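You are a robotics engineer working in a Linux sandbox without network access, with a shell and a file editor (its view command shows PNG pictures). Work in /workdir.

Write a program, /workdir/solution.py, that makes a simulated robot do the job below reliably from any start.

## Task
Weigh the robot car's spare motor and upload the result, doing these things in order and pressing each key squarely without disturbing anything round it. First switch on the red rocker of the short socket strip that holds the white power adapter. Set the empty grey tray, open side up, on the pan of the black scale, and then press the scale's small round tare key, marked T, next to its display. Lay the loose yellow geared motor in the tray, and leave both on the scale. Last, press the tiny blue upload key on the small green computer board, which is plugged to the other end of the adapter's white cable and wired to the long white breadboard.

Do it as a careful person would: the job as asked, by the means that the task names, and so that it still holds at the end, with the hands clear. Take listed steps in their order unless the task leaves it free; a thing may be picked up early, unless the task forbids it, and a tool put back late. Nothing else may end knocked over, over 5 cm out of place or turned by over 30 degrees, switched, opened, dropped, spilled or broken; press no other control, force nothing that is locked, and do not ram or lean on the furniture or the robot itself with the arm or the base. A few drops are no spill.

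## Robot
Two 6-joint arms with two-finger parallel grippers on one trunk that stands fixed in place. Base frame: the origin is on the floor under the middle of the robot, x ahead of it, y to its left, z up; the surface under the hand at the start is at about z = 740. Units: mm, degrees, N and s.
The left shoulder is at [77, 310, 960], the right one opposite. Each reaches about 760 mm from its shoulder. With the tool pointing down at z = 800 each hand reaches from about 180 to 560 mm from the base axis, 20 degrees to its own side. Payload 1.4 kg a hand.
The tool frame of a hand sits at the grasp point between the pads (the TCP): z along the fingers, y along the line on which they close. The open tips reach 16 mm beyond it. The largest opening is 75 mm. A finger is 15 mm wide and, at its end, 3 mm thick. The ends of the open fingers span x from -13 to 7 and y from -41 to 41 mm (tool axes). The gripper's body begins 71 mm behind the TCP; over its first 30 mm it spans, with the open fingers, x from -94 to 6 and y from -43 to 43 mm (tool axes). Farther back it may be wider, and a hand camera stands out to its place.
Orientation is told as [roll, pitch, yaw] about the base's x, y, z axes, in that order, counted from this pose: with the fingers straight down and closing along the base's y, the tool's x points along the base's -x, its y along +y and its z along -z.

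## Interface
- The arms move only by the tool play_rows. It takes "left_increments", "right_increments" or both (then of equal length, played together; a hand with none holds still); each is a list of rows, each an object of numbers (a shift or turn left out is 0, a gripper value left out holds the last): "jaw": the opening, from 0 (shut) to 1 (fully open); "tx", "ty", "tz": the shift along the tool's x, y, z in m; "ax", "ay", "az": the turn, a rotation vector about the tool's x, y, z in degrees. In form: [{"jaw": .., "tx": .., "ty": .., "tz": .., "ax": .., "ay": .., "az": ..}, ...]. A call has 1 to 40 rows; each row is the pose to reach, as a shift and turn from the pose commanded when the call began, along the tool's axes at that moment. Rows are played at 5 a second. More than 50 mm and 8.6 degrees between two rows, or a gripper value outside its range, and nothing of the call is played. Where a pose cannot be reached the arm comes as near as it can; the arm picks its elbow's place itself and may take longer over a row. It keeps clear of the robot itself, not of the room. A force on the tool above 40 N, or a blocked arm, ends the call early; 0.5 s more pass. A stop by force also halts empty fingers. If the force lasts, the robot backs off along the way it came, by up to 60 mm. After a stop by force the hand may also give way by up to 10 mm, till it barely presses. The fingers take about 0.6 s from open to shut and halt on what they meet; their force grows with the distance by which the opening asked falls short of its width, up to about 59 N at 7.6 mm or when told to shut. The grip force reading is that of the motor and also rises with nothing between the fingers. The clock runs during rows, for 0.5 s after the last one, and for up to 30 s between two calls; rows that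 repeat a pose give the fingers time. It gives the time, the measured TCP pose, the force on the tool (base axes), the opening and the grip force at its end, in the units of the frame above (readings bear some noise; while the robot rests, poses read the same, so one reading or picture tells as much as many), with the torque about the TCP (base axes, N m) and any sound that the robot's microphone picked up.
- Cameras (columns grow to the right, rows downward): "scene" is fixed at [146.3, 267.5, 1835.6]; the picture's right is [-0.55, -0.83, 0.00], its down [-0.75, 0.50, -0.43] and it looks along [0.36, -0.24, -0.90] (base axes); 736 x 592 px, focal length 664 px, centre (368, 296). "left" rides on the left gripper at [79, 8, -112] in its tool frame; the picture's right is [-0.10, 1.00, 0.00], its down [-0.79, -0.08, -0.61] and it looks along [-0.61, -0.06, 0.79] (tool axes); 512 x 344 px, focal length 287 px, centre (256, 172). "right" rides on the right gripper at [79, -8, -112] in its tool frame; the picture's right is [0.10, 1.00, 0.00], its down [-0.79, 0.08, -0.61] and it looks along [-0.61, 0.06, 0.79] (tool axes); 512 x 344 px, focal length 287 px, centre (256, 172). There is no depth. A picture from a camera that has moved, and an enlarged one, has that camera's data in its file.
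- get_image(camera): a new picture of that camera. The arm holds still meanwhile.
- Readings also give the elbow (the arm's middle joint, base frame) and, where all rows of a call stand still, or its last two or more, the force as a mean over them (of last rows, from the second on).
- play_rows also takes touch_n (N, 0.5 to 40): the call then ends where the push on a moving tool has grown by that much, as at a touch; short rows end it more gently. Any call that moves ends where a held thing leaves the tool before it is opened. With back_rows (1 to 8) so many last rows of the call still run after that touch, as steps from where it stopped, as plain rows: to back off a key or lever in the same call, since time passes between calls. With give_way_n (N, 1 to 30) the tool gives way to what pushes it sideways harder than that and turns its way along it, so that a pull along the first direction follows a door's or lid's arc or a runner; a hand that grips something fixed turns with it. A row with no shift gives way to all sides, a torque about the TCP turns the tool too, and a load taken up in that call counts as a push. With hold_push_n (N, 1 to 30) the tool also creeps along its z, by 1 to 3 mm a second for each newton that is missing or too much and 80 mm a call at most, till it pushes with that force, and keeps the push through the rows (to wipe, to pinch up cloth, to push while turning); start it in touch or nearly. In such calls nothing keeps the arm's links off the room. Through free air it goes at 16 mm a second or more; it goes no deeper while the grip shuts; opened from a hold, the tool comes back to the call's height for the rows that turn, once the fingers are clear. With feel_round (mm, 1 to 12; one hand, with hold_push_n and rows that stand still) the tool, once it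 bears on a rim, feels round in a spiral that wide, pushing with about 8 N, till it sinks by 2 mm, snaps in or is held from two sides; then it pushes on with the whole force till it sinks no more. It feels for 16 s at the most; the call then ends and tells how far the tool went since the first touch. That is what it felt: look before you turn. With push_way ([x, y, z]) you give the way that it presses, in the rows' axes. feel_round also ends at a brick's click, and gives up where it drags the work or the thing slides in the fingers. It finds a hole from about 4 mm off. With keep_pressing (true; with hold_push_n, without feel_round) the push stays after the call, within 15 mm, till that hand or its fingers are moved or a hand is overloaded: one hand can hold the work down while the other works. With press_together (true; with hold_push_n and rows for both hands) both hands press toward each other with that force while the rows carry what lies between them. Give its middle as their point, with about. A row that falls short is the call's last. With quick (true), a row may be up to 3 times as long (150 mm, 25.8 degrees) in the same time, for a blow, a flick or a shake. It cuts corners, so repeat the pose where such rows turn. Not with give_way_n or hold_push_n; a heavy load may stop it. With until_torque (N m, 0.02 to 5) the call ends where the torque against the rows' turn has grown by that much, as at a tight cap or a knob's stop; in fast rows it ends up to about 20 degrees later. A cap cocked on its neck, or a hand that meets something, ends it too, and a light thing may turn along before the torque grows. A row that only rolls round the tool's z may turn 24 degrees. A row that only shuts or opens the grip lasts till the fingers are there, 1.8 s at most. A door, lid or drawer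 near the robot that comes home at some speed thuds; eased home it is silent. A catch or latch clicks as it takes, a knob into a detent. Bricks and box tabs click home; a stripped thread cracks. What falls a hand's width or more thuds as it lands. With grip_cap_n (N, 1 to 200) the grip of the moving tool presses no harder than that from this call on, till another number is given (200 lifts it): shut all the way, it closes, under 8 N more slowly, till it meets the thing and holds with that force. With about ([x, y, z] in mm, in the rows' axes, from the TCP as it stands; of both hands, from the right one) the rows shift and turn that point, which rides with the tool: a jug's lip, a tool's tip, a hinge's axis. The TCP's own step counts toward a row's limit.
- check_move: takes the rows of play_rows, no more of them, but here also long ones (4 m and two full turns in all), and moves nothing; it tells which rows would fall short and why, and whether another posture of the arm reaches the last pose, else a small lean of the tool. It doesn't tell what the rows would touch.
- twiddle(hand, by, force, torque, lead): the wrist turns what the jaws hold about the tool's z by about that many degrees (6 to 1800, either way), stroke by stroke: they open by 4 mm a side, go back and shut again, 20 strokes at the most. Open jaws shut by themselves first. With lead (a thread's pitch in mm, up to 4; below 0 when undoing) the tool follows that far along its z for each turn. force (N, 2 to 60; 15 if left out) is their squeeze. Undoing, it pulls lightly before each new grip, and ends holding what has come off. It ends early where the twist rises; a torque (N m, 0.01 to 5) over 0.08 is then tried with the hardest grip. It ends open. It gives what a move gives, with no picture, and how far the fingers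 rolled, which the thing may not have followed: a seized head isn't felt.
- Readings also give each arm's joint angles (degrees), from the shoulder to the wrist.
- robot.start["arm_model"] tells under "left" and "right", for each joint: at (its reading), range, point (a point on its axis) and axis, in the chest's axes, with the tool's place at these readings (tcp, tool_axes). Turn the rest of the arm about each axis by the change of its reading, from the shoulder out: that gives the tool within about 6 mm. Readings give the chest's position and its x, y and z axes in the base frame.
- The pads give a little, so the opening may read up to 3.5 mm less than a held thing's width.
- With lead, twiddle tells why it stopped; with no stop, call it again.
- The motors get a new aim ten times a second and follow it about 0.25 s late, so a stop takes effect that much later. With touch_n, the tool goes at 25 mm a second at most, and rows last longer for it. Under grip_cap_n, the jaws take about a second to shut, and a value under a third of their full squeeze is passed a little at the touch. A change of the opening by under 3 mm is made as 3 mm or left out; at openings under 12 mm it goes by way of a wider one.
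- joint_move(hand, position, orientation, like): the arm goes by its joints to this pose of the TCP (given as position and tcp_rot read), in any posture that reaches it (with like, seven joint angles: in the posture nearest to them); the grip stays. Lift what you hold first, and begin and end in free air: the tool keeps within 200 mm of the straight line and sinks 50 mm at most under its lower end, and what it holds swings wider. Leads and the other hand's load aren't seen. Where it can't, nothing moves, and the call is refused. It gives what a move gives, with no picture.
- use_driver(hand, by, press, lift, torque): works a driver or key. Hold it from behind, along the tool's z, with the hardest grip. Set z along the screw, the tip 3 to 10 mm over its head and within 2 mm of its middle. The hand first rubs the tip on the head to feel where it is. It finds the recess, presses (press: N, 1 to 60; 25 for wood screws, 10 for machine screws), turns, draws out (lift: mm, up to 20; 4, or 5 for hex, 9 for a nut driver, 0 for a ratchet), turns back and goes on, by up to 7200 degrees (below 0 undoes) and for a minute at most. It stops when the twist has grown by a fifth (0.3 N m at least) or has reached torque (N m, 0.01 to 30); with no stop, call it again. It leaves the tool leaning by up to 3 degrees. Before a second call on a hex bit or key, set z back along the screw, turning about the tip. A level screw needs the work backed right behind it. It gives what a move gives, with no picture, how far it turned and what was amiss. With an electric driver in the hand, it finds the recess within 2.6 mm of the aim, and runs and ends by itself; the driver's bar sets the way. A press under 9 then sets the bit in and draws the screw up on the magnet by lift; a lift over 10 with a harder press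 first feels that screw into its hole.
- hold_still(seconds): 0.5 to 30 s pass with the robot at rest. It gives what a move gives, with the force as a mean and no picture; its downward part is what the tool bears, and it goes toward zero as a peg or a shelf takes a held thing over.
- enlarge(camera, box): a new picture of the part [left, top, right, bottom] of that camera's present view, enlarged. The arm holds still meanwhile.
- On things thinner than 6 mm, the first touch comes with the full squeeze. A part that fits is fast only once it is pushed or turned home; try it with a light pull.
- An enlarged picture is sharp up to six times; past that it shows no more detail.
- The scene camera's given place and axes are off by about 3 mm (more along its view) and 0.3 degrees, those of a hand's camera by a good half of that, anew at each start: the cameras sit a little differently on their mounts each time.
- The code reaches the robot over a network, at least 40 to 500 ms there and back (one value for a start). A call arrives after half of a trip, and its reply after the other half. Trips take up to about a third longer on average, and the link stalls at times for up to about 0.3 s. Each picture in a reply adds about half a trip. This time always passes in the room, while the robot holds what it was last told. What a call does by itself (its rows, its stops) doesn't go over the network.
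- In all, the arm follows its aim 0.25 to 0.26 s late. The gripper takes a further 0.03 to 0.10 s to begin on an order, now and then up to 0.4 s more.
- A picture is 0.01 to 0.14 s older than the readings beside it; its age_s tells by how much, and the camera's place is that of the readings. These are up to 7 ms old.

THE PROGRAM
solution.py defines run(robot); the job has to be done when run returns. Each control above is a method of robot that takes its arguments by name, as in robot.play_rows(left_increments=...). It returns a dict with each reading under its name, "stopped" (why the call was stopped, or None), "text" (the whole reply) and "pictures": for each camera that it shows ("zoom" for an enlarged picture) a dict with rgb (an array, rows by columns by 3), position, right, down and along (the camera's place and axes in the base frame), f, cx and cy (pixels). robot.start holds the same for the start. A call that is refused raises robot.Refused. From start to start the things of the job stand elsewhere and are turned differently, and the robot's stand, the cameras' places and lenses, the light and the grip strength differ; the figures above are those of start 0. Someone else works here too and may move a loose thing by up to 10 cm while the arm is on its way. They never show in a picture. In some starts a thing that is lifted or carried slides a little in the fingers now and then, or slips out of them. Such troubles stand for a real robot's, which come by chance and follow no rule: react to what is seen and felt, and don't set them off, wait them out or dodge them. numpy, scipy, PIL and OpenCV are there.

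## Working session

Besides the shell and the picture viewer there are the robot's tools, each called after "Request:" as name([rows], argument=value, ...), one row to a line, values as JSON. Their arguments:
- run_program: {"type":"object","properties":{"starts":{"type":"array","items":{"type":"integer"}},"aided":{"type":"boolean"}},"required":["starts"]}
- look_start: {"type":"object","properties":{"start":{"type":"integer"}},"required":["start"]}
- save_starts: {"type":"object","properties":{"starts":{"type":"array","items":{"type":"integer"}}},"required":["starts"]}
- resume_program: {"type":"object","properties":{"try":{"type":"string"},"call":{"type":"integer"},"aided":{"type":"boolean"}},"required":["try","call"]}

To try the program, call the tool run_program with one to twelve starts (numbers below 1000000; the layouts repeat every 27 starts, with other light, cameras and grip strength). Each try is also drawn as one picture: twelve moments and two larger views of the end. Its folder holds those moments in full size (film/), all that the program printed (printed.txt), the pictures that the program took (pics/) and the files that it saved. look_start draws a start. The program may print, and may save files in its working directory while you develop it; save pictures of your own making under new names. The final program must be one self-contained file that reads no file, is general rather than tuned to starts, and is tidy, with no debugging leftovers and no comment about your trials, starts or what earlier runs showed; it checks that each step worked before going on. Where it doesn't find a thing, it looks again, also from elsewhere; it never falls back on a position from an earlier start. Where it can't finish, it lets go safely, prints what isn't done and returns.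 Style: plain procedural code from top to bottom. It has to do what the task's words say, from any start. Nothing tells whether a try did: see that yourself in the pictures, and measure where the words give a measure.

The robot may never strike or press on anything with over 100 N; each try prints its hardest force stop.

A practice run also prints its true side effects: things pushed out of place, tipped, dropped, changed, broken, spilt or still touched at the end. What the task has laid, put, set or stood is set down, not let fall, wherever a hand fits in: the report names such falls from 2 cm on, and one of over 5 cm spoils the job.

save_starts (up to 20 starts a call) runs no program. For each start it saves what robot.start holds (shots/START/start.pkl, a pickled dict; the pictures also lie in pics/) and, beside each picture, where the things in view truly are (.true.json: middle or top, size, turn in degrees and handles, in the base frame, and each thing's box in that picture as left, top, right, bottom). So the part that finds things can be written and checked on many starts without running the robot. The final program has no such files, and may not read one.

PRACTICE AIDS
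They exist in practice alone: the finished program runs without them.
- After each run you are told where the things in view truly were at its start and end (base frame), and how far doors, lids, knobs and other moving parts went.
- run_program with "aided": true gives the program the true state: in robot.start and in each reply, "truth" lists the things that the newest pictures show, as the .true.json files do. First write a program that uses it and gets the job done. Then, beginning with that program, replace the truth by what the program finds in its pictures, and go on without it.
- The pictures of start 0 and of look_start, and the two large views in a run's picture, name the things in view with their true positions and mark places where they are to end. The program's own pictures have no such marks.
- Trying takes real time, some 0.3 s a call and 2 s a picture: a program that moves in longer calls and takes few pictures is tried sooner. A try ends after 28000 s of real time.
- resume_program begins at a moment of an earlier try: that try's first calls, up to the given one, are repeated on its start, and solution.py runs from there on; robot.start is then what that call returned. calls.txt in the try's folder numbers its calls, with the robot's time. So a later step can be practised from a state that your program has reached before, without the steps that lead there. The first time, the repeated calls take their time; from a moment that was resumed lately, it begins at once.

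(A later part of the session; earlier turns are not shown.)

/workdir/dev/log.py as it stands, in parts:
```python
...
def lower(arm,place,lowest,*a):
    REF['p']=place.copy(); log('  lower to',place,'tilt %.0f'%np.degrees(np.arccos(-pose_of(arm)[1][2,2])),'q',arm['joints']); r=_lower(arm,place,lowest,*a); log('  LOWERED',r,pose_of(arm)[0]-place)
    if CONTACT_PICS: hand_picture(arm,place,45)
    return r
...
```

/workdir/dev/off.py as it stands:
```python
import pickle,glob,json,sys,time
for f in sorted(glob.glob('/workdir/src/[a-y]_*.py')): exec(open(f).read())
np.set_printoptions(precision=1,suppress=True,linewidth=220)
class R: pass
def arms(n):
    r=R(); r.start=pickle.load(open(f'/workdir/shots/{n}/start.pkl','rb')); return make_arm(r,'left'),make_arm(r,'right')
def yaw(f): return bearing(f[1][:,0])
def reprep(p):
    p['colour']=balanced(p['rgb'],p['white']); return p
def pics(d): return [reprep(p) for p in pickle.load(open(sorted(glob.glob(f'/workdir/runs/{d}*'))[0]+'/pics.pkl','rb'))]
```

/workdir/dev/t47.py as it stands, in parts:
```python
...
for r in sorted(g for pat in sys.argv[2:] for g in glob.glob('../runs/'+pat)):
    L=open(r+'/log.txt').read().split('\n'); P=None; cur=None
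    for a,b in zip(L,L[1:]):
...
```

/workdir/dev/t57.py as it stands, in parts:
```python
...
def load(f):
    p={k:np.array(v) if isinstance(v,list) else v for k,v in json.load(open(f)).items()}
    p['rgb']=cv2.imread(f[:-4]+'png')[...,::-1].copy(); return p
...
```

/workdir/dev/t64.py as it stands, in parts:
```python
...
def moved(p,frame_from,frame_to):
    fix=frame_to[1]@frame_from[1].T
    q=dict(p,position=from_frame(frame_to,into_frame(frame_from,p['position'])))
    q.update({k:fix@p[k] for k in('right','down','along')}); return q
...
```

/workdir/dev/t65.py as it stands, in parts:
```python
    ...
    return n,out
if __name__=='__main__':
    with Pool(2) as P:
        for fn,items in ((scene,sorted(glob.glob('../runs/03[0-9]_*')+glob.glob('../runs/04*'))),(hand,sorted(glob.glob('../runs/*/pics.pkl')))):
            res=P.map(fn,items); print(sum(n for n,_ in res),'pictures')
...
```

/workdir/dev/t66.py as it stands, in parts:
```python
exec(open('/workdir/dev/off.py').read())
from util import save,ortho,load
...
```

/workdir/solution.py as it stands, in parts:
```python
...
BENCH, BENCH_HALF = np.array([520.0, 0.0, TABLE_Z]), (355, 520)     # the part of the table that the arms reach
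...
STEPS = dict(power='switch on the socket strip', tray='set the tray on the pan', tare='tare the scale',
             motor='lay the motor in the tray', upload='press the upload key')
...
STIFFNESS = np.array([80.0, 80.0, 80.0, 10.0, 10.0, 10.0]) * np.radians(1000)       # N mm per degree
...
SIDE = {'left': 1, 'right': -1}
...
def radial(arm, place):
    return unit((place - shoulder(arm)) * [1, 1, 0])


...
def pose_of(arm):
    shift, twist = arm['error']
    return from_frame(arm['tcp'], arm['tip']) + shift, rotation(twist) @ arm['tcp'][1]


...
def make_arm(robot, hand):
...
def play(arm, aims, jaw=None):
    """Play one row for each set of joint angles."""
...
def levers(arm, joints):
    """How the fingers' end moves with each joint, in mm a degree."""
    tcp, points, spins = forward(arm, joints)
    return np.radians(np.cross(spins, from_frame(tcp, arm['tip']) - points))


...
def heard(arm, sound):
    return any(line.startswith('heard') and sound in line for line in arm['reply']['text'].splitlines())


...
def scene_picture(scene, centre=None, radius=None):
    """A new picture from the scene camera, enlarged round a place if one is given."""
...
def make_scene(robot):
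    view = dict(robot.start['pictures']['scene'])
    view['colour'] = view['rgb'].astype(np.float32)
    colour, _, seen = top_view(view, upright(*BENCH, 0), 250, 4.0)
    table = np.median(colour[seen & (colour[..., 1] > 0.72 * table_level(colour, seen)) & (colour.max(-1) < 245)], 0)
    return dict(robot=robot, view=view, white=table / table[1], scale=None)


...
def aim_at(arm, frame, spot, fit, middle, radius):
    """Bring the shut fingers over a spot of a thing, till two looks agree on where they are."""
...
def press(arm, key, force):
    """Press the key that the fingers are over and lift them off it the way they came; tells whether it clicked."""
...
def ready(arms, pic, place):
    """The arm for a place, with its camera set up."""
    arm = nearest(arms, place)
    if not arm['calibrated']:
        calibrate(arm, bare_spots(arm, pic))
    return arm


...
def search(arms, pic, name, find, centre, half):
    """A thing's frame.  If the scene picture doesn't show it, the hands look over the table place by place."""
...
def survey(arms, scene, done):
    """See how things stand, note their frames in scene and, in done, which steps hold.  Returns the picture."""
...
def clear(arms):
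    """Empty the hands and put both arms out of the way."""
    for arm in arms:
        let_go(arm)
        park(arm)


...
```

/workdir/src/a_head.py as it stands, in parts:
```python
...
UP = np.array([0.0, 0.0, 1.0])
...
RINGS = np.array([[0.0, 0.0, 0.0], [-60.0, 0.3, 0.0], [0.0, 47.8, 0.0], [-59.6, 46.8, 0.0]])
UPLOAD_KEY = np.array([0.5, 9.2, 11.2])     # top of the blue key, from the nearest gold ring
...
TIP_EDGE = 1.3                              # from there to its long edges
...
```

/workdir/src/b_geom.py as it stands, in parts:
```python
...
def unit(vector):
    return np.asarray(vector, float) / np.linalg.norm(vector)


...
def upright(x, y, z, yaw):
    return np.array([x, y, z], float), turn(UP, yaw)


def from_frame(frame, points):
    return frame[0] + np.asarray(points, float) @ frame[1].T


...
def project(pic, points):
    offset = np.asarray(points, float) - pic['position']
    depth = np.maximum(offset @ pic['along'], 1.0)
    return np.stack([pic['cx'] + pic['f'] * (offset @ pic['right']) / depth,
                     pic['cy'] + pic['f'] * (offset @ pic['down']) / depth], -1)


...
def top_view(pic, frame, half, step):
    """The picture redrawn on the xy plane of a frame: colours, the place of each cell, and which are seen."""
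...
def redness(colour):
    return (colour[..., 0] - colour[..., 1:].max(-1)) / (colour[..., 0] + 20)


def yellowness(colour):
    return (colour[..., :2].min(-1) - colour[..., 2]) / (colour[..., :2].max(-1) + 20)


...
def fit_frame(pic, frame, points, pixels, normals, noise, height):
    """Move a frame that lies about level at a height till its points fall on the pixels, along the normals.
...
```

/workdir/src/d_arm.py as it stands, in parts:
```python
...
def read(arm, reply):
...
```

View /workdir/dev/a.png

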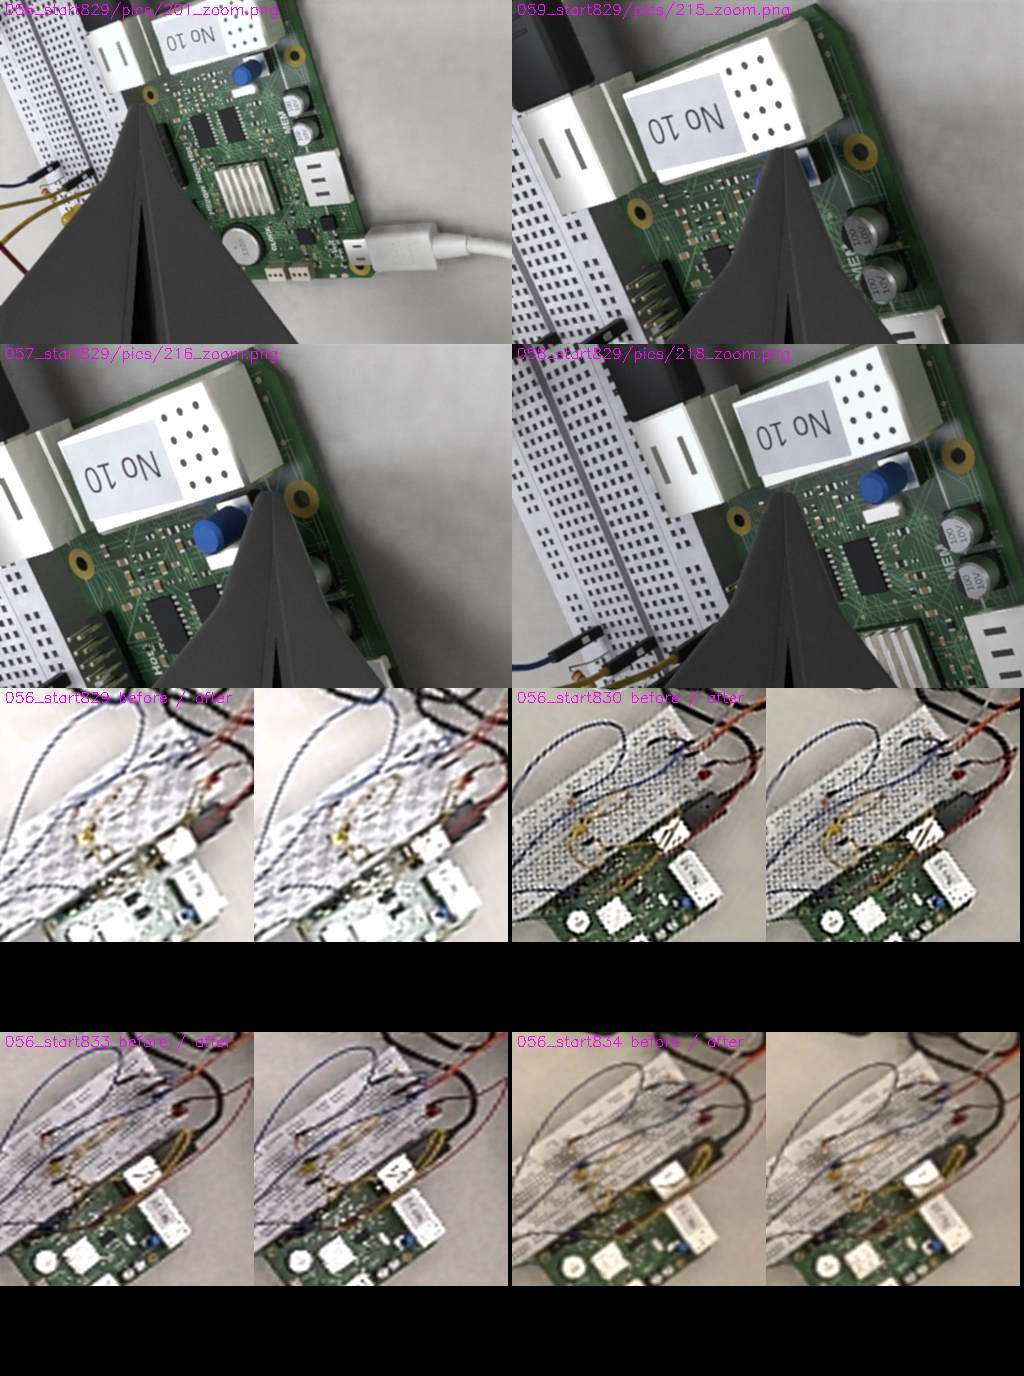

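```bash
cd /workdir/dev; cat > t67.py <<'E'
exec(open('/workdir/dev/off.py').read())
import re,os
def ring_fit(p,frame):
    step=0.2
    colour, places, seen = top_view(p, upright(*from_frame(frame,RINGS.mean(0))[:2], frame[0][2], 0), 80, step)
    radius = np.hypot(*np.mgrid[-20:21, -20:21]) * step
    band, rest = (radius > 1.5) & (radius < 2.5), (radius < 0.9) | ((radius > 3.2) & (radius < 4))
    gold = np.clip(yellowness(colour) / 0.35, 0, 1) * (redness(colour) > -0.03)
    score = cv2.filter2D(gold, -1, band / band.sum() - rest / rest.sum())
    cells = np.argwhere((score == ndimage.maximum_filter(score, 21)) & (score > 0.3))
    rings = np.array([places[tuple(cell)] for cell in cells]).reshape(-1, 3)
    if len(rings)<2: return None
    gaps=np.linalg.norm(from_frame(frame,RINGS)[:,None]-rings,axis=2); m=gaps.min(1)<6
    if m.sum()<2 or not m[0]: return None
    pts=RINGS[m]; pix=project(p,rings[gaps.argmin(1)[m]])
    f,mis=fit_frame(dict(p,slack=(3,.5)),frame,np.repeat(pts,2,0),np.repeat(pix,2,0),np.tile(np.eye(2),(len(pts),1)),0.4,frame[0][2])
    return f,m.sum(),np.abs(mis).max()
if __name__=='__main__':
  for f in sorted(glob.glob('../runs/*/pics.pkl')):
    d=os.path.dirname(f)
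    if int(os.path.basename(d)[:3])<int(sys.argv[1]): continue
    L=open(d+'/log.txt').read()
    if 'STEP upload' not in L: continue
    P=pickle.load(open(f,'rb'))
    for part in L.split('STEP ')[1:]:
        if not part.startswith('upload') or 'LOWERED' not in part: continue
        tail=part[part.index('LOWERED'):].split('\n'); i=int(tail[1].split()[-1]); p=reprep(P[i]); frame=P[i-1]['frame']
        r=ring_fit(p,frame); tip,axes=p['pose']; edge=tip-np.clip(4*axes[2,1],-1,1)*TIP_EDGE*axes[:,1]
        rad=unit(axes[:,2]*[1,1,0]); B=np.array([rad,np.cross(UP,rad),UP])
        s=B@(edge-from_frame(frame,UPLOAD_KEY)); 
        if r:
            k=from_frame(r[0],UPLOAD_KEY); ray=unit(k-p['position']); k2=k+ray*(edge[2]+0.5-k[2])/ray[2]; o=B@(edge-k); o2=B@(edge-k2)
        ev=''.join(('P' if 'push/' in l else 'L' if ' press/' in l else '')+('!' if 'click' in l else '') for l in tail[2:] if 'push/' in l or ' press/' in l)
        print(os.path.basename(d),'tilt %.0f'%np.degrees(np.arccos(-axes[2,2])),'thought',s,'seen',r and (o,o2[:2],int(r[1]),round(float(r[2]),1)),ev)
E
python3 t67.py 30 | sed 's/array//g'
```

```text
030_start31 tilt 35 thought [ 1.4  0.2 -1.8] seen (([ 1.6,  1. , -1.2]), ([1.3, 0.6]), 3, 0.1) P!PL
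030_start4 tilt 34 thought [-0.9 -0.4 -1.8] seen (([-0.6,  1.2, -2.7]), ([-1.8, -0.4]), 3, 1.1) PL
030_start41 tilt 33 thought [ 0.1  0.4 -0.6] seen (([ 0.4,  1.3, -0.6]), ([0.4, 1.2]), 2, 0.0) PL
030_start45 tilt 30 thought [-3.9 -1.1 -6.8] seen (([-3.6, -0.3, -5.5]), ([-6. , -3.8]), 2, 0.1) L
030_start45 tilt 30 thought [-1.6 -1.2 -3.4] seen (([-1.2, -0.2, -2.2]), ([-2. , -1.4]), 3, 0.1) PL
030_start50 tilt 37 thought [-0.   0.1 -1.3] seen (([ 0.7,  1.4, -2. ]), ([-0.2,  0.3]), 2, 0.1) PL!
030_start58 tilt 34 thought [ 0.4  0.1 -1.4] seen (([ 0.7,  0.6, -0.8]), ([0.5, 0.3]), 3, 0.1) PL!
034_start116 tilt 30 thought [-0.2  1.4 -0.4] seen (([ 0.1,  1.4, -0.4]), ([0.2, 1.4]), 3, 0.1) P!L
034_start25 tilt 53 thought [ 9.3  2.6 29.3] seen (([ 9.8,  3.1, 29.3]), ([32.2, 22.2]), 2, 0.0) PPPPPPL
034_start25 tilt 42 thought [ 0.4 -1.1 -1.2] seen (([ 0. , -0.1, -1.4]), ([-0.6, -0.7]), 2, 0.0) P!L
035_start56 tilt 34 thought [-0.3 -0.8 -1.7] seen (([-0.6,  0.9, -1.5]), ([-1.1,  0.2]), 3, 0.1) P!L
035_start57 tilt 34 thought [ 0.5 -1.6 -0.6] seen (([ 1. , -0.4, -0.5]), ([ 1. , -0.4]), 2, 0.0) PL
035_start60 tilt 39 thought [ 0.1  0.4 -1.8] seen (([ 1.4,  1.2, -1.9]), ([0.4, 0.2]), 2, 0.0) PL
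035_start63 tilt 36 thought [ 0.4  0.1 -0.6] seen (([ 0.3,  0.1, -0.4]), ([0.4, 0.1]), 2, 0.0) PL!
035_start65 tilt 36 thought [-0.2 -0.1 -1.4] seen (([-1.3,  0.6, -1.7]), ([-2. , -0.2]), 3, 1.2) P!L
035_start67 tilt 34 thought [-2.4  0.  -2.5] seen (([-2.3,  1. , -2.4]), ([-3.4, -0.3]), 2, 0.0) PL
035_start70 tilt 36 thought [ 1.1  0.6 -0.5] seen (([ 1.7,  2. , -1.1]), ([1.3, 1.6]), 2, 0.0) PL
035_start80 tilt 29 thought [-2.6 -0.3 -4. ] seen (([-3.3,  0.1, -2.9]), ([-4.5, -1.6]), 3, 0.1) PL
036_start85 tilt 34 thought [ 0.3 -0.5 -2.7] seen (([ 0.7,  0.1, -1.2]), ([ 0.3, -0.3]), 3, 0.4) PL!
037_start121 tilt 26 thought [ 0.3 -0.1 -1.7] seen None P!PL
039_start225 tilt 36 thought [ 0.6 -0.  -1.7] seen (([ 0.6,  1. , -1.4]), ([0. , 0.3]), 3, 0.1) PL!
044_start242 tilt 29 thought [-0.4 -0.1 -2.7] seen (([-0.8,  1.2, -1.7]), ([-1.4,  0.4]), 3, 0.2) PL
045_start52018 tilt 34 thought [-0.8 -0.1 -0.9] seen (([ 0.4,  1. , -2.3]), ([-0.6, -0.3]), 3, 0.4) PL
048_start411 tilt 38 thought [-0.4  0.4 -2.1] seen (([ 1. ,  1.7, -2.4]), ([-0.2,  0.4]), 2, 0.0) PL
```

```bash
cd /workdir; cat > dev/hack_key.py <<'E'

import pickle
np.set_printoptions(precision=1,suppress=True,linewidth=220)
def run(robot):
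    global NUDGES
    arms = [make_arm(robot, hand) for hand in SIDE]
    scene = make_scene(robot)
    clear(arms); pic = survey(arms, scene, dict.fromkeys(STEPS, False))
    board = search(arms, pic, 'computer board', find_board, BENCH, BENCH_HALF)
    arm = ready(arms, pic, board[0]); out=open('log.txt','w')
    _push=push
    def state(key):
        tip,axes=pose_of(arm); edge=tip-np.clip(4*axes[2,1],-1,1)*TIP_EDGE*axes[:,1]; rad=radial(arm,key)
        return np.array([rad,np.cross(UP,rad),UP])@(edge-key)
    def now():
        r=robot.enlarge(camera='right', box=[186, 90, 326, 184])
        return [x['now'] for x in r['truth'] if x['name']=='upload button']
    def push2(arm,force):
        a=state(key); c0=heard(arm,'click')
        wind = np.degrees(levers(arm, arm['joints'])) @ force / STIFFNESS; n=0
        for _ in range(round(8 / np.linalg.norm(force))):
            if not heard(arm, 'click'):
                play(arm, [arm['aim'] + wind * steps for steps in (0.5, 1)]); n+=1
        clicked = heard(arm, 'click'); b=state(key)
        if clicked:
            play(arm, [arm['aim'] + wind * steps for steps in (0.5, 1, 1.5, 2)])
        print('touch',a,'pushes',n,'click',clicked,b,'after',state(key),'again',heard(arm,'click'),'now',now(),end=' ',file=out)
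        return clicked
    globals()['push']=push2
    for nudge in np.random.default_rng(int(abs(robot.start['right_position'][0])*10)).permutation([-1.5,0,1.25,2.5,4]):
        NUDGES=(nudge,)
        try:
            board = search(arms, scene_picture(scene), 'computer board', find_board, BENCH, BENCH_HALF)
            key=from_frame(board, UPLOAD_KEY)
            aim_at(arm, board, UPLOAD_KEY, refit_board, RINGS.mean(0), 48)
            print('nudge %5.2f'%nudge,'tilt %.0f'%np.degrees(np.arccos(-pose_of(arm)[1][2,2])),end=' ',file=out)
            print(press(arm, key, -1.4 * UP),file=out,flush=True)
        except Trouble as t: print('trouble',t,file=out)
        clear(arms)
E
cat dev/final_v4.py dev/hack_key.py > solution.py
```

```text
(no output)
```

Request:
run_program(starts=[829,45,67,80,600,601,602,603], aided=true)

```text
start 829: the program ran to its end; ended at 189 s after 159 calls; force stops 0; side effects: none; picture: runs/061_start829/film.png
truly, at the start (base frame, mm): short socket rail switch middle [619.0, 285.0, 784.0], turned to -12.0 degrees (shut -12.0, open 12.0); grey recycling tray middle [269.0, 22.0, 751.0], turned -115.0 degrees; kitchen scale pan top [540.0, -2.0, 758.0], turned 0.0 degrees; kitchen scale tare button middle [595.0, -106.0, 759.0], slid to -0.0 (shut 0.0, open 2.0); geared motor middle [356.0, -124.0, 751.0], turned 48.0 degrees; grey recycling tray floor top [269.0, 22.0, 742.0], turned -115.0 degrees; marker pen middle [430.0, -290.0, 749.0], turned -70.0 degrees; kitchen scale middle [540.0, -20.0, 749.0], turned 0.0 degrees; pliers middle [427.0, -470.0, 748.0], turned -98.0 degrees
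truly, at the end (base frame, mm): short socket rail switch middle [619.0, 285.0, 784.0], turned to -12.0 degrees (shut -12.0, open 12.0); grey recycling tray middle [269.0, 22.0, 751.0], turned -115.0 degrees; kitchen scale pan top [540.0, -2.0, 758.0], turned 0.0 degrees; kitchen scale tare button middle [595.0, -106.0, 759.0], slid to -0.0 (shut 0.0, open 2.0); geared motor middle [356.0, -124.0, 751.0], turned 48.0 degrees; grey recycling tray floor top [269.0, 22.0, 742.0], turned -115.0 degrees; upload button middle [705.0, -269.0, 751.0], slid to -0.0 (shut 0.0, open 1.0); pliers middle [427.0, -470.0, 748.0], turned -98.0 degrees; marker pen middle [430.0, -290.0, 749.0], turned -70.0 degrees; insulating tape middle [490.0, -640.0, 749.0], turned -90.0 degrees; empty tape core middle [435.0, -705.0, 749.0], turned -90.0 degrees
truly, parts that move: short socket rail switch turns from -12 (shut) to 12 (open) degrees: -12 at the start, -12 to -12 on the way, -12 at the end; kitchen scale tare button slides from 0 (shut) to 2 (open) mm: -0 at the start, -0 to -0 on the way, -0 at the end; upload button slides from 0 (shut) to 1 (open) mm: -0 at the start, -0 to 1 on the way, -0 at the end; tester plunger slides from 0 (shut) to 8 (open) mm: -0 at the start, -0 to -0 on the way, -0 at the end

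start 45: the program ran to its end; ended at 200 s after 171 calls; force stops 0; side effects: none; picture: runs/061_start45/film.png
truly, at the start (base frame, mm): short socket rail switch middle [619.0, 235.0, 784.0], turned to -12.0 degrees (shut -12.0, open 12.0); grey recycling tray middle [253.0, -84.0, 751.0], turned -41.0 degrees; kitchen scale pan top [540.0, -52.0, 758.0], turned 0.0 degrees; kitchen scale tare button middle [595.0, -156.0, 759.0], slid to -0.0 (shut 0.0, open 2.0); geared motor middle [333.0, -210.0, 751.0], turned 71.0 degrees; grey recycling tray floor top [253.0, -84.0, 742.0], turned -41.0 degrees; marker pen middle [430.0, -340.0, 749.0], turned -70.0 degrees; kitchen scale middle [540.0, -70.0, 749.0], turned 0.0 degrees; pliers middle [427.0, -520.0, 748.0], turned -98.0 degrees
truly, at the end (base frame, mm): short socket rail switch middle [619.0, 235.0, 784.0], turned to -12.0 degrees (shut -12.0, open 12.0); grey recycling tray middle [253.0, -84.0, 751.0], turned -41.0 degrees; kitchen scale pan top [540.0, -52.0, 758.0], turned 0.0 degrees; kitchen scale tare button middle [595.0, -156.0, 759.0], slid to -0.0 (shut 0.0, open 2.0); geared motor middle [333.0, -210.0, 751.0], turned 71.0 degrees; grey recycling tray floor top [253.0, -84.0, 742.0], turned -41.0 degrees; upload button middle [702.0, -319.0, 751.0], slid to -0.0 (shut 0.0, open 1.0); pliers middle [427.0, -520.0, 748.0], turned -98.0 degrees; marker pen middle [430.0, -340.0, 749.0], turned -70.0 degrees; insulating tape middle [490.0, -690.0, 749.0], turned -90.0 degrees; empty tape core middle [435.0, -755.0, 749.0], turned -90.0 degrees
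truly, parts that move: short socket rail switch turns from -12 (shut) to 12 (open) degrees: -12 at the start, -12 to -12 on the way, -12 at the end; kitchen scale tare button slides from 0 (shut) to 2 (open) mm: -0 at the start, -0 to -0 on the way, -0 at the end; upload button slides from 0 (shut) to 1 (open) mm: -0 at the start, -0 to 1 on the way, -0 at the end

start 67: the program ran to its end; ended at 199 s after 173 calls; force stops 0; side effects: none; picture: runs/061_start67/film.png
truly, at the start (base frame, mm): short socket rail switch middle [619.0, 285.0, 784.0], turned to -12.0 degrees (shut -12.0, open 12.0); grey recycling tray middle [262.0, -48.0, 751.0], turned 88.0 degrees; kitchen scale pan top [540.0, -2.0, 758.0], turned 0.0 degrees; kitchen scale tare button middle [595.0, -106.0, 759.0], slid to -0.0 (shut 0.0, open 2.0); geared motor middle [410.0, -155.0, 751.0], turned 59.0 degrees; grey recycling tray floor top [262.0, -48.0, 742.0], turned 88.0 degrees; marker pen middle [430.0, -290.0, 749.0], turned -70.0 degrees; kitchen scale middle [540.0, -20.0, 749.0], turned 0.0 degrees
truly, at the end (base frame, mm): short socket rail switch middle [619.0, 285.0, 784.0], turned to -12.0 degrees (shut -12.0, open 12.0); grey recycling tray middle [262.0, -48.0, 751.0], turned 88.0 degrees; kitchen scale pan top [540.0, -2.0, 758.0], turned 0.0 degrees; kitchen scale tare button middle [595.0, -106.0, 759.0], slid to -0.0 (shut 0.0, open 2.0); geared motor middle [410.0, -155.0, 751.0], turned 59.0 degrees; grey recycling tray floor top [262.0, -48.0, 742.0], turned 88.0 degrees; upload button middle [707.0, -269.0, 751.0], slid to -0.0 (shut 0.0, open 1.0); pliers middle [427.0, -470.0, 748.0], turned -98.0 degrees; marker pen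 middle [430.0, -290.0, 749.0], turned -70.0 degrees; insulating tape middle [490.0, -640.0, 749.0], turned -90.0 degrees; empty tape core middle [435.0, -705.0, 749.0], turned -90.0 degrees
truly, parts that move: short socket rail switch turns from -12 (shut) to 12 (open) degrees: -12 at the start, -12 to -12 on the way, -12 at the end; kitchen scale tare button slides from 0 (shut) to 2 (open) mm: -0 at the start, -0 to -0 on the way, -0 at the end; upload button slides from 0 (shut) to 1 (open) mm: -0 at the start, -0 to 1 on the way, -0 at the end

start 80: the program ran to its end; ended at 237 s after 159 calls; force stops 0; side effects: none; picture: runs/061_start80/film.png
truly, at the start (base frame, mm): short socket rail switch middle [619.0, 235.0, 784.0], turned to -12.0 degrees (shut -12.0, open 12.0); grey recycling tray middle [347.0, -23.0, 751.0], turned -90.0 degrees; kitchen scale pan top [540.0, -52.0, 758.0], turned 0.0 degrees; kitchen scale tare button middle [595.0, -156.0, 759.0], slid to -0.0 (shut 0.0, open 2.0); geared motor middle [291.0, -150.0, 751.0], turned 156.0 degrees; grey recycling tray floor top [347.0, -23.0, 742.0], turned -90.0 degrees; kitchen scale middle [540.0, -70.0, 749.0], turned 0.0 degrees; marker pen middle [430.0, -340.0, 749.0], turned -70.0 degrees
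truly, at the end (base frame, mm): short socket rail switch middle [619.0, 235.0, 784.0], turned to -12.0 degrees (shut -12.0, open 12.0); grey recycling tray middle [347.0, -23.0, 751.0], turned -90.0 degrees; kitchen scale pan top [540.0, -52.0, 758.0], turned 0.0 degrees; kitchen scale tare button middle [595.0, -156.0, 759.0], slid to -0.0 (shut 0.0, open 2.0); geared motor middle [291.0, -150.0, 751.0], turned 156.0 degrees; grey recycling tray floor top [347.0, -23.0, 742.0], turned -90.0 degrees; upload button middle [703.0, -319.0, 751.0], slid to -0.0 (shut 0.0, open 1.0); pliers middle [427.0, -520.0, 748.0], turned -98.0 degrees; marker pen middle [430.0, -340.0, 749.0], turned -70.0 degrees; insulating tape middle [490.0, -690.0, 749.0], turned -90.0 degrees; empty tape core middle [435.0, -755.0, 749.0], turned -90.0 degrees
truly, parts that move: short socket rail switch turns from -12 (shut) to 12 (open) degrees: -12 at the start, -12 to -12 on the way, -12 at the end; kitchen scale tare button slides from 0 (shut) to 2 (open) mm: -0 at the start, -0 to -0 on the way, -0 at the end; upload button slides from 0 (shut) to 1 (open) mm: -0 at the start, -0 to 1 on the way, -0 at the end

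start 600: the program ran to its end; ended at 189 s after 161 calls; force stops 0; side effects: none; picture: runs/061_start600/film.png
truly, at the start (base frame, mm): short socket rail switch middle [619.0, 285.0, 784.0], turned to -12.0 degrees (shut -12.0, open 12.0); grey recycling tray middle [256.0, 76.0, 751.0], turned 78.0 degrees; kitchen scale pan top [540.0, -2.0, 758.0], turned 0.0 degrees; kitchen scale tare button middle [595.0, -106.0, 759.0], slid to -0.0 (shut 0.0, open 2.0); geared motor middle [492.0, -166.0, 751.0], turned 87.0 degrees; grey recycling tray floor top [256.0, 76.0, 742.0], turned 78.0 degrees; marker pen middle [430.0, -290.0, 749.0], turned -70.0 degrees; kitchen scale middle [540.0, -20.0, 749.0], turned 0.0 degrees
truly, at the end (base frame, mm): short socket rail switch middle [619.0, 285.0, 784.0], turned to -12.0 degrees (shut -12.0, open 12.0); grey recycling tray middle [256.0, 76.0, 751.0], turned 78.0 degrees; kitchen scale pan top [540.0, -2.0, 758.0], turned 0.0 degrees; kitchen scale tare button middle [595.0, -106.0, 759.0], slid to -0.0 (shut 0.0, open 2.0); geared motor middle [492.0, -166.0, 751.0], turned 87.0 degrees; grey recycling tray floor top [256.0, 76.0, 742.0], turned 78.0 degrees; upload button middle [704.0, -269.0, 751.0], slid to -0.0 (shut 0.0, open 1.0); pliers middle [427.0, -470.0, 748.0], turned -98.0 degrees; marker pen middle [430.0, -290.0, 749.0], turned -70.0 degrees; insulating tape middle [490.0, -640.0, 749.0], turned -90.0 degrees; empty tape core middle [435.0, -705.0, 749.0], turned -90.0 degrees
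truly, parts that move: short socket rail switch turns from -12 (shut) to 12 (open) degrees: -12 at the start, -12 to -12 on the way, -12 at the end; kitchen scale tare button slides from 0 (shut) to 2 (open) mm: -0 at the start, -0 to -0 on the way, -0 at the end; upload button slides from 0 (shut) to 1 (open) mm: -0 at the start, -0 to 1 on the way, -0 at the end

start 601: the program ran to its end; ended at 213 s after 166 calls; force stops 0; side effects: none; picture: runs/061_start601/film.png
truly, at the start (base frame, mm): short socket rail switch middle [619.0, 285.0, 784.0], turned to -12.0 degrees (shut -12.0, open 12.0); grey recycling tray middle [258.0, 74.0, 751.0], turned -5.0 degrees; kitchen scale pan top [540.0, -2.0, 758.0], turned 0.0 degrees; kitchen scale tare button middle [595.0, -106.0, 759.0], slid to -0.0 (shut 0.0, open 2.0); geared motor middle [394.0, -121.0, 751.0], turned -158.0 degrees; grey recycling tray floor top [258.0, 74.0, 742.0], turned -5.0 degrees; marker pen middle [430.0, -290.0, 749.0], turned -70.0 degrees; kitchen scale middle [540.0, -20.0, 749.0], turned 0.0 degrees
truly, at the end (base frame, mm): short socket rail switch middle [619.0, 285.0, 784.0], turned to -12.0 degrees (shut -12.0, open 12.0); grey recycling tray middle [258.0, 74.0, 751.0], turned -5.0 degrees; kitchen scale pan top [540.0, -2.0, 758.0], turned 0.0 degrees; kitchen scale tare button middle [595.0, -106.0, 759.0], slid to -0.0 (shut 0.0, open 2.0); geared motor middle [394.0, -121.0, 751.0], turned -158.0 degrees; grey recycling tray floor top [258.0, 74.0, 742.0], turned -5.0 degrees; upload button middle [704.0, -269.0, 751.0], slid to -0.0 (shut 0.0, open 1.0); pliers middle [427.0, -470.0, 748.0], turned -98.0 degrees; marker pen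 middle [430.0, -290.0, 749.0], turned -70.0 degrees; insulating tape middle [490.0, -640.0, 749.0], turned -90.0 degrees; empty tape core middle [435.0, -705.0, 749.0], turned -90.0 degrees
truly, parts that move: short socket rail switch turns from -12 (shut) to 12 (open) degrees: -12 at the start, -12 to -12 on the way, -12 at the end; kitchen scale tare button slides from 0 (shut) to 2 (open) mm: -0 at the start, -0 to -0 on the way, -0 at the end; upload button slides from 0 (shut) to 1 (open) mm: -0 at the start, -0 to 1 on the way, -0 at the end

start 602: the program ran to its end; ended at 222 s after 181 calls; force stops 0; side effects: none; picture: runs/061_start602/film.png
truly, at the start (base frame, mm): short socket rail switch middle [619.0, 235.0, 784.0], turned to -12.0 degrees (shut -12.0, open 12.0); grey recycling tray middle [331.0, 38.0, 751.0], turned 31.0 degrees; kitchen scale pan top [540.0, -52.0, 758.0], turned 0.0 degrees; kitchen scale tare button middle [595.0, -156.0, 759.0], slid to -0.0 (shut 0.0, open 2.0); geared motor middle [311.0, -321.0, 751.0], turned -57.0 degrees; grey recycling tray floor top [331.0, 38.0, 742.0], turned 31.0 degrees; marker pen middle [430.0, -340.0, 749.0], turned -70.0 degrees; kitchen scale middle [540.0, -70.0, 749.0], turned 0.0 degrees; pliers middle [427.0, -520.0, 748.0], turned -98.0 degrees
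truly, at the end (base frame, mm): short socket rail switch middle [619.0, 235.0, 784.0], turned to -12.0 degrees (shut -12.0, open 12.0); grey recycling tray middle [331.0, 38.0, 751.0], turned 31.0 degrees; kitchen scale pan top [540.0, -52.0, 758.0], turned 0.0 degrees; kitchen scale tare button middle [595.0, -156.0, 759.0], slid to -0.0 (shut 0.0, open 2.0); geared motor middle [311.0, -321.0, 751.0], turned -57.0 degrees; grey recycling tray floor top [331.0, 38.0, 742.0], turned 31.0 degrees; upload button middle [704.0, -318.0, 751.0], slid to -0.0 (shut 0.0, open 1.0); pliers middle [427.0, -520.0, 748.0], turned -98.0 degrees; marker pen middle [430.0, -340.0, 749.0], turned -70.0 degrees; insulating tape middle [490.0, -690.0, 749.0], turned -90.0 degrees; empty tape core middle [435.0, -755.0, 749.0], turned -90.0 degrees
truly, parts that move: short socket rail switch turns from -12 (shut) to 12 (open) degrees: -12 at the start, -12 to -12 on the way, -12 at the end; kitchen scale tare button slides from 0 (shut) to 2 (open) mm: -0 at the start, -0 to -0 on the way, -0 at the end; upload button slides from 0 (shut) to 1 (open) mm: -0 at the start, -0 to 1 on the way, -0 at the end

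start 603: the program ran to its end; ended at 279 s after 171 calls; force stops 0; side effects: none; picture: runs/061_start603/film.png
truly, at the start (base frame, mm): short socket rail switch middle [619.0, 235.0, 784.0], turned to -12.0 degrees (shut -12.0, open 12.0); grey recycling tray middle [313.0, 39.0, 751.0], turned 142.0 degrees; kitchen scale pan top [540.0, -52.0, 758.0], turned 0.0 degrees; kitchen scale tare button middle [595.0, -156.0, 759.0], slid to -0.0 (shut 0.0, open 2.0); geared motor middle [310.0, -224.0, 751.0], turned -113.0 degrees; grey recycling tray floor top [313.0, 39.0, 742.0], turned 142.0 degrees; kitchen scale middle [540.0, -70.0, 749.0], turned 0.0 degrees; marker pen middle [430.0, -340.0, 749.0], turned -70.0 degrees
truly, at the end (base frame, mm): short socket rail switch middle [619.0, 235.0, 784.0], turned to -12.0 degrees (shut -12.0, open 12.0); grey recycling tray middle [313.0, 39.0, 751.0], turned 142.0 degrees; kitchen scale pan top [540.0, -52.0, 758.0], turned 0.0 degrees; kitchen scale tare button middle [595.0, -156.0, 759.0], slid to -0.0 (shut 0.0, open 2.0); geared motor middle [310.0, -224.0, 751.0], turned -113.0 degrees; grey recycling tray floor top [313.0, 39.0, 742.0], turned 142.0 degrees; upload button middle [700.0, -319.0, 751.0], slid to -0.0 (shut 0.0, open 1.0); pliers middle [427.0, -520.0, 748.0], turned -98.0 degrees; marker pen middle [430.0, -340.0, 749.0], turned -70.0 degrees; insulating tape middle [490.0, -690.0, 749.0], turned -90.0 degrees; empty tape core middle [435.0, -755.0, 749.0], turned -90.0 degrees
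truly, parts that move: short socket rail switch turns from -12 (shut) to 12 (open) degrees: -12 at the start, -12 to -12 on the way, -12 at the end; kitchen scale tare button slides from 0 (shut) to 2 (open) mm: -0 at the start, -0 to -0 on the way, -0 at the end; upload button slides from 0 (shut) to 1 (open) mm: -0 at the start, -0 to 1 on the way, -0 at the end
```

```bash
cd /workdir; cp dev/final_v4.py solution.py; for d in runs/061_*; do sed "s/^/${d#runs/061_start} /" $d/log.txt; done | sed 's/\[ */[/g; s/  */ /g; s/ \]/]/g; s/click True/c/; s/again False/-/; s/again True/AGAIN/; s/pushes/p/; s/tilt /t/; s/nudge //' | sort -k2,2g -s
```

```text
45 -1.50 t32 False
600 -1.50 t40 touch [-1.5 -0.2 -1.8] p 0 c [-1.5 -0.2 -1.8] after [-2.4 -0.2 -2.7] - now [1.0] True
601 -1.50 t36 touch [-1.4 1.2 -1.8] p 0 c [-1.4 1.2 -1.8] after [-3.1 0.3 -4.3] AGAIN now [1.0] True
602 -1.50 t34 touch [-1.2 0.6 -1.7] p 0 c [-1.2 0.6 -1.7] after [-0.7 1.2 -3.5] - now [1.0] True
603 -1.50 t38 touch [-0.1 0.3 -0.5] p 0 c [-0.1 0.3 -0.5] after [-0.5 0.3 -1.7] - now [1.0] True
67 -1.50 t36 touch [-2.8 -0.1 -2.7] p 0 c [-2.8 -0.1 -2.7] after [-3.4 -0. -3.7] - now [1.0] True
80 -1.50 t32 touch [-2. -0.2 -2.5] p 0 c [-2. -0.2 -2.5] after [-1.7 -0.8 -4.4] - now [1.0] True
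829 -1.50 t34 touch [-2.3 -0.1 -1.7] p 0 c [-2.3 -0.1 -1.7] after [-2.8 -0.3 -3.3] - now [1.0] True
45 0.00 t33 touch [-1.8 -1.6 -4.] p 0 c [-1.8 -1.6 -4.] after [-3. -0.5 -6.4] AGAIN now [1.0] True
600 0.00 t40 touch [0.1 1.7 -0.7] p 0 c [0.1 1.7 -0.7] after [-0.8 1.1 -1.9] AGAIN now [1.0] True
601 0.00 t36 touch [-2.1 -0.4 -1.6] p 0 c [-2.1 -0.4 -1.6] after [-2.3 -0.3 -3.4] - now [1.0] True
602 0.00 t34 touch [0. 0.2 -1.5] p 0 c [0. 0.2 -1.5] after [-0.5 1.2 -3.7] - now [1.0] True
603 0.00 t38 touch [1.7 0.3 -0.9] p 0 c [1.7 0.3 -0.9] after [0.5 0.8 -2.4] - now [1.0] True
67 0.00 t37 touch [-0.1 0.8 -2.] p 0 c [-0.1 0.8 -2.] after [1. 0.7 -3.4] - now [1.0] True
80 0.00 t31 touch [-1.2 -0.2 -1.9] p 0 c [-1.2 -0.2 -1.9] after [-1.8 -0.2 -3.9] AGAIN now [1.0] True
829 0.00 t33 touch [-0.2 0.2 -0.6] p 0 c [-0.2 0.2 -0.6] after [-0.8 -0.5 -2.4] - now [1.0] True
45 1.25 t32 touch [0.4 -0.9 -2.3] p 0 c [0.4 -0.9 -2.3] after [-0.5 0.6 -5.6] AGAIN now [1.0] True
600 1.25 t40 touch [1.7 0.1 -1.5] p 0 c [1.7 0.1 -1.5] after [1.2 0.7 -1.7] - now [1.0] True
601 1.25 t34 touch [0.2 -0.3 -0.2] p 1 c [-0.3 -0.3 -1.3] after [-1.1 -0.8 -3.2] - now [1.0] True
602 1.25 t36 touch [1.2 -0.5 -1.4] p 1 c [1.4 -0.1 -2.9] after [0.9 -0.2 -5.1] - now [1.0] True
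603 1.25 t38 touch [2.5 0.5 -0.1] p 0 c [2.5 0.5 -0.1] after [1.5 1.9 -1.] - now [1.0] True
67 1.25 t36 touch [2.3 0.3 -1.6] p 0 c [2.3 0.3 -1.6] after [2.4 0. -3.4] AGAIN now [1.0] True
80 1.25 t33 touch [1.9 -0. -1.5] p 0 c [1.9 -0. -1.5] after [1.1 0.3 -3.2] - now [1.0] True
829 1.25 t34 touch [1.7 0.5 -0.5] p 0 c [1.7 0.5 -0.5] after [1.5 0.6 -1.7] - now [1.0] True
45 2.50 t33 touch [1.9 -0.2 -3.4] p 0 c [1.9 -0.2 -3.4] after [1.4 -0.1 -5.3] - now [1.0] True
600 2.50 t41 touch [0.4 0.7 0.6] p 1 c [-0.4 0.2 -1.] after [-1.4 -0.1 -2.6] - now [1.0] True
601 2.50 t36 touch [1.5 -0.2 -2.1] p 0 c [1.5 -0.2 -2.1] after [1.1 0. -2.9] - now [1.0] True
602 2.50 t34 touch [1.7 -1. -2.1] p 0 c [1.7 -1. -2.1] after [1.1 -0.5 -4.3] - now [1.0] True
603 2.50 t38 touch [4.2 0.3 -0.] p 0 c [4.2 0.3 -0.] after [3.3 -0.6 -2.9] AGAIN now [1.0] True
67 2.50 t35 touch [2.6 0.3 -0.9] p 0 c [2.6 0.3 -0.9] after [2. -0.2 -3.2] - now [1.0] True
80 2.50 t34 touch [0.1 -1.9 -1.6] p 0 c [0.1 -1.9 -1.6] after [0.2 -1.3 -3.7] - now [1.0] True
829 2.50 t36 touch [3.2 -0.4 -0.] p 0 c [3.2 -0.4 -0.] after [2.3 -0.4 -1.8] - now [1.0] True
45 4.00 t32 touch [2.8 0.7 -3.9] p 0 c [2.8 0.7 -3.9] after [2.2 0.4 -6.] - now [1.0] True
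600 4.00 t40 touch [4. 0.2 -0.8] p 0 c [4. 0.2 -0.8] after [3. 0.3 -2.2] - now [1.0] True
601 4.00 t36 touch [3.6 0.2 -2.5] p 0 c [3.6 0.2 -2.5] after [3.6 0.4 -3.7] - now [1.0] True
602 4.00 t32 touch [5.2 -0.2 -3.1] p 6 click False [4. -0.6 -8.1] after [4. -0.6 -8.1] - now [0.4] False
603 4.00 t38 touch [3.9 -0. 0.4] p 0 c [3.9 -0. 0.4] after [3.2 0.4 -1.3] AGAIN now [1.0] True
67 4.00 t36 touch [4.6 0.1 -3.1] p 6 click False [3.7 0.4 -7.6] after [3.7 0.4 -7.6] - now [0.4] False
80 4.00 t32 touch [3.8 -0.7 -0.9] p 0 c [3.8 -0.7 -0.9] after [2.9 0.7 -2.8] - now [1.0] True
829 4.00 t35 touch [3.3 0.1 -0.8] p 0 c [3.3 0.1 -0.8] after [3. -0.8 -2.8] AGAIN now [1.0] True
```

```bash
cd /workdir/dev; python3 - <<'E'
import glob,re,os,numpy as np
np.set_printoptions(precision=1,suppress=True,linewidth=200)
S={'power':[], 'tare':[], 'upload':[]}
for f in sorted(glob.glob('../runs/*/log.txt')):
    if not 34<=int(f[8:11])<61: continue
    for part in open(f).read().split('STEP ')[1:]:
        k=part.split()[0]
        if k not in S or 'LOWERED' not in part: continue
        L=part[part.index('LOWERED'):].split('\n')
        z=lambda l: float(re.search(r'\[([^\]]*)\]',l).group(1).split()[2])
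        zs=[z(L[0])]+[z(l) for l in L if ' push/' in l]
        if any(re.search(r'push/\S* 4 ',l) for l in L): S[k].append((zs[-2]-zs[-1],zs[-1]))
for k,v in S.items(): v=np.array(v); print(k,len(v),'sank',np.sort(v[:,0])[-8:],'end',np.sort(v[:,1])[:8])
E
ls ../runs/056_start830/pics | grep png | sed -n 10,24p | tr '\n' ' '
```

```text
power 15 sank [0.9 0.9 0.9 1.  1.  1.2 1.5 1.5] end [-5.5 -5.1 -4.9 -4.5 -4.4 -4.3 -4.3 -4.2]
tare 16 sank [1.9 2.2 2.3 2.6 2.7 3.2 3.6 4.4] end [-6.5 -5.8 -5.3 -4.9 -4.9 -4.8 -4.8 -4.5]
upload 16 sank [1.4 1.5 1.6 1.7 1.7 2.3 2.3 2.7] end [-6.4 -4.2 -4.2 -4.  -4.  -3.7 -3.4 -3.2]
046_scene.png 051_zoom.png 057_zoom.png 061_zoom.png 067_zoom.png 071_zoom.png 074_zoom.png 078_zoom.png 081_zoom.png 084_scene.png 089_zoom.png 092_zoom.png 098_zoom.png 102_zoom.png 105_zoom.png 
```

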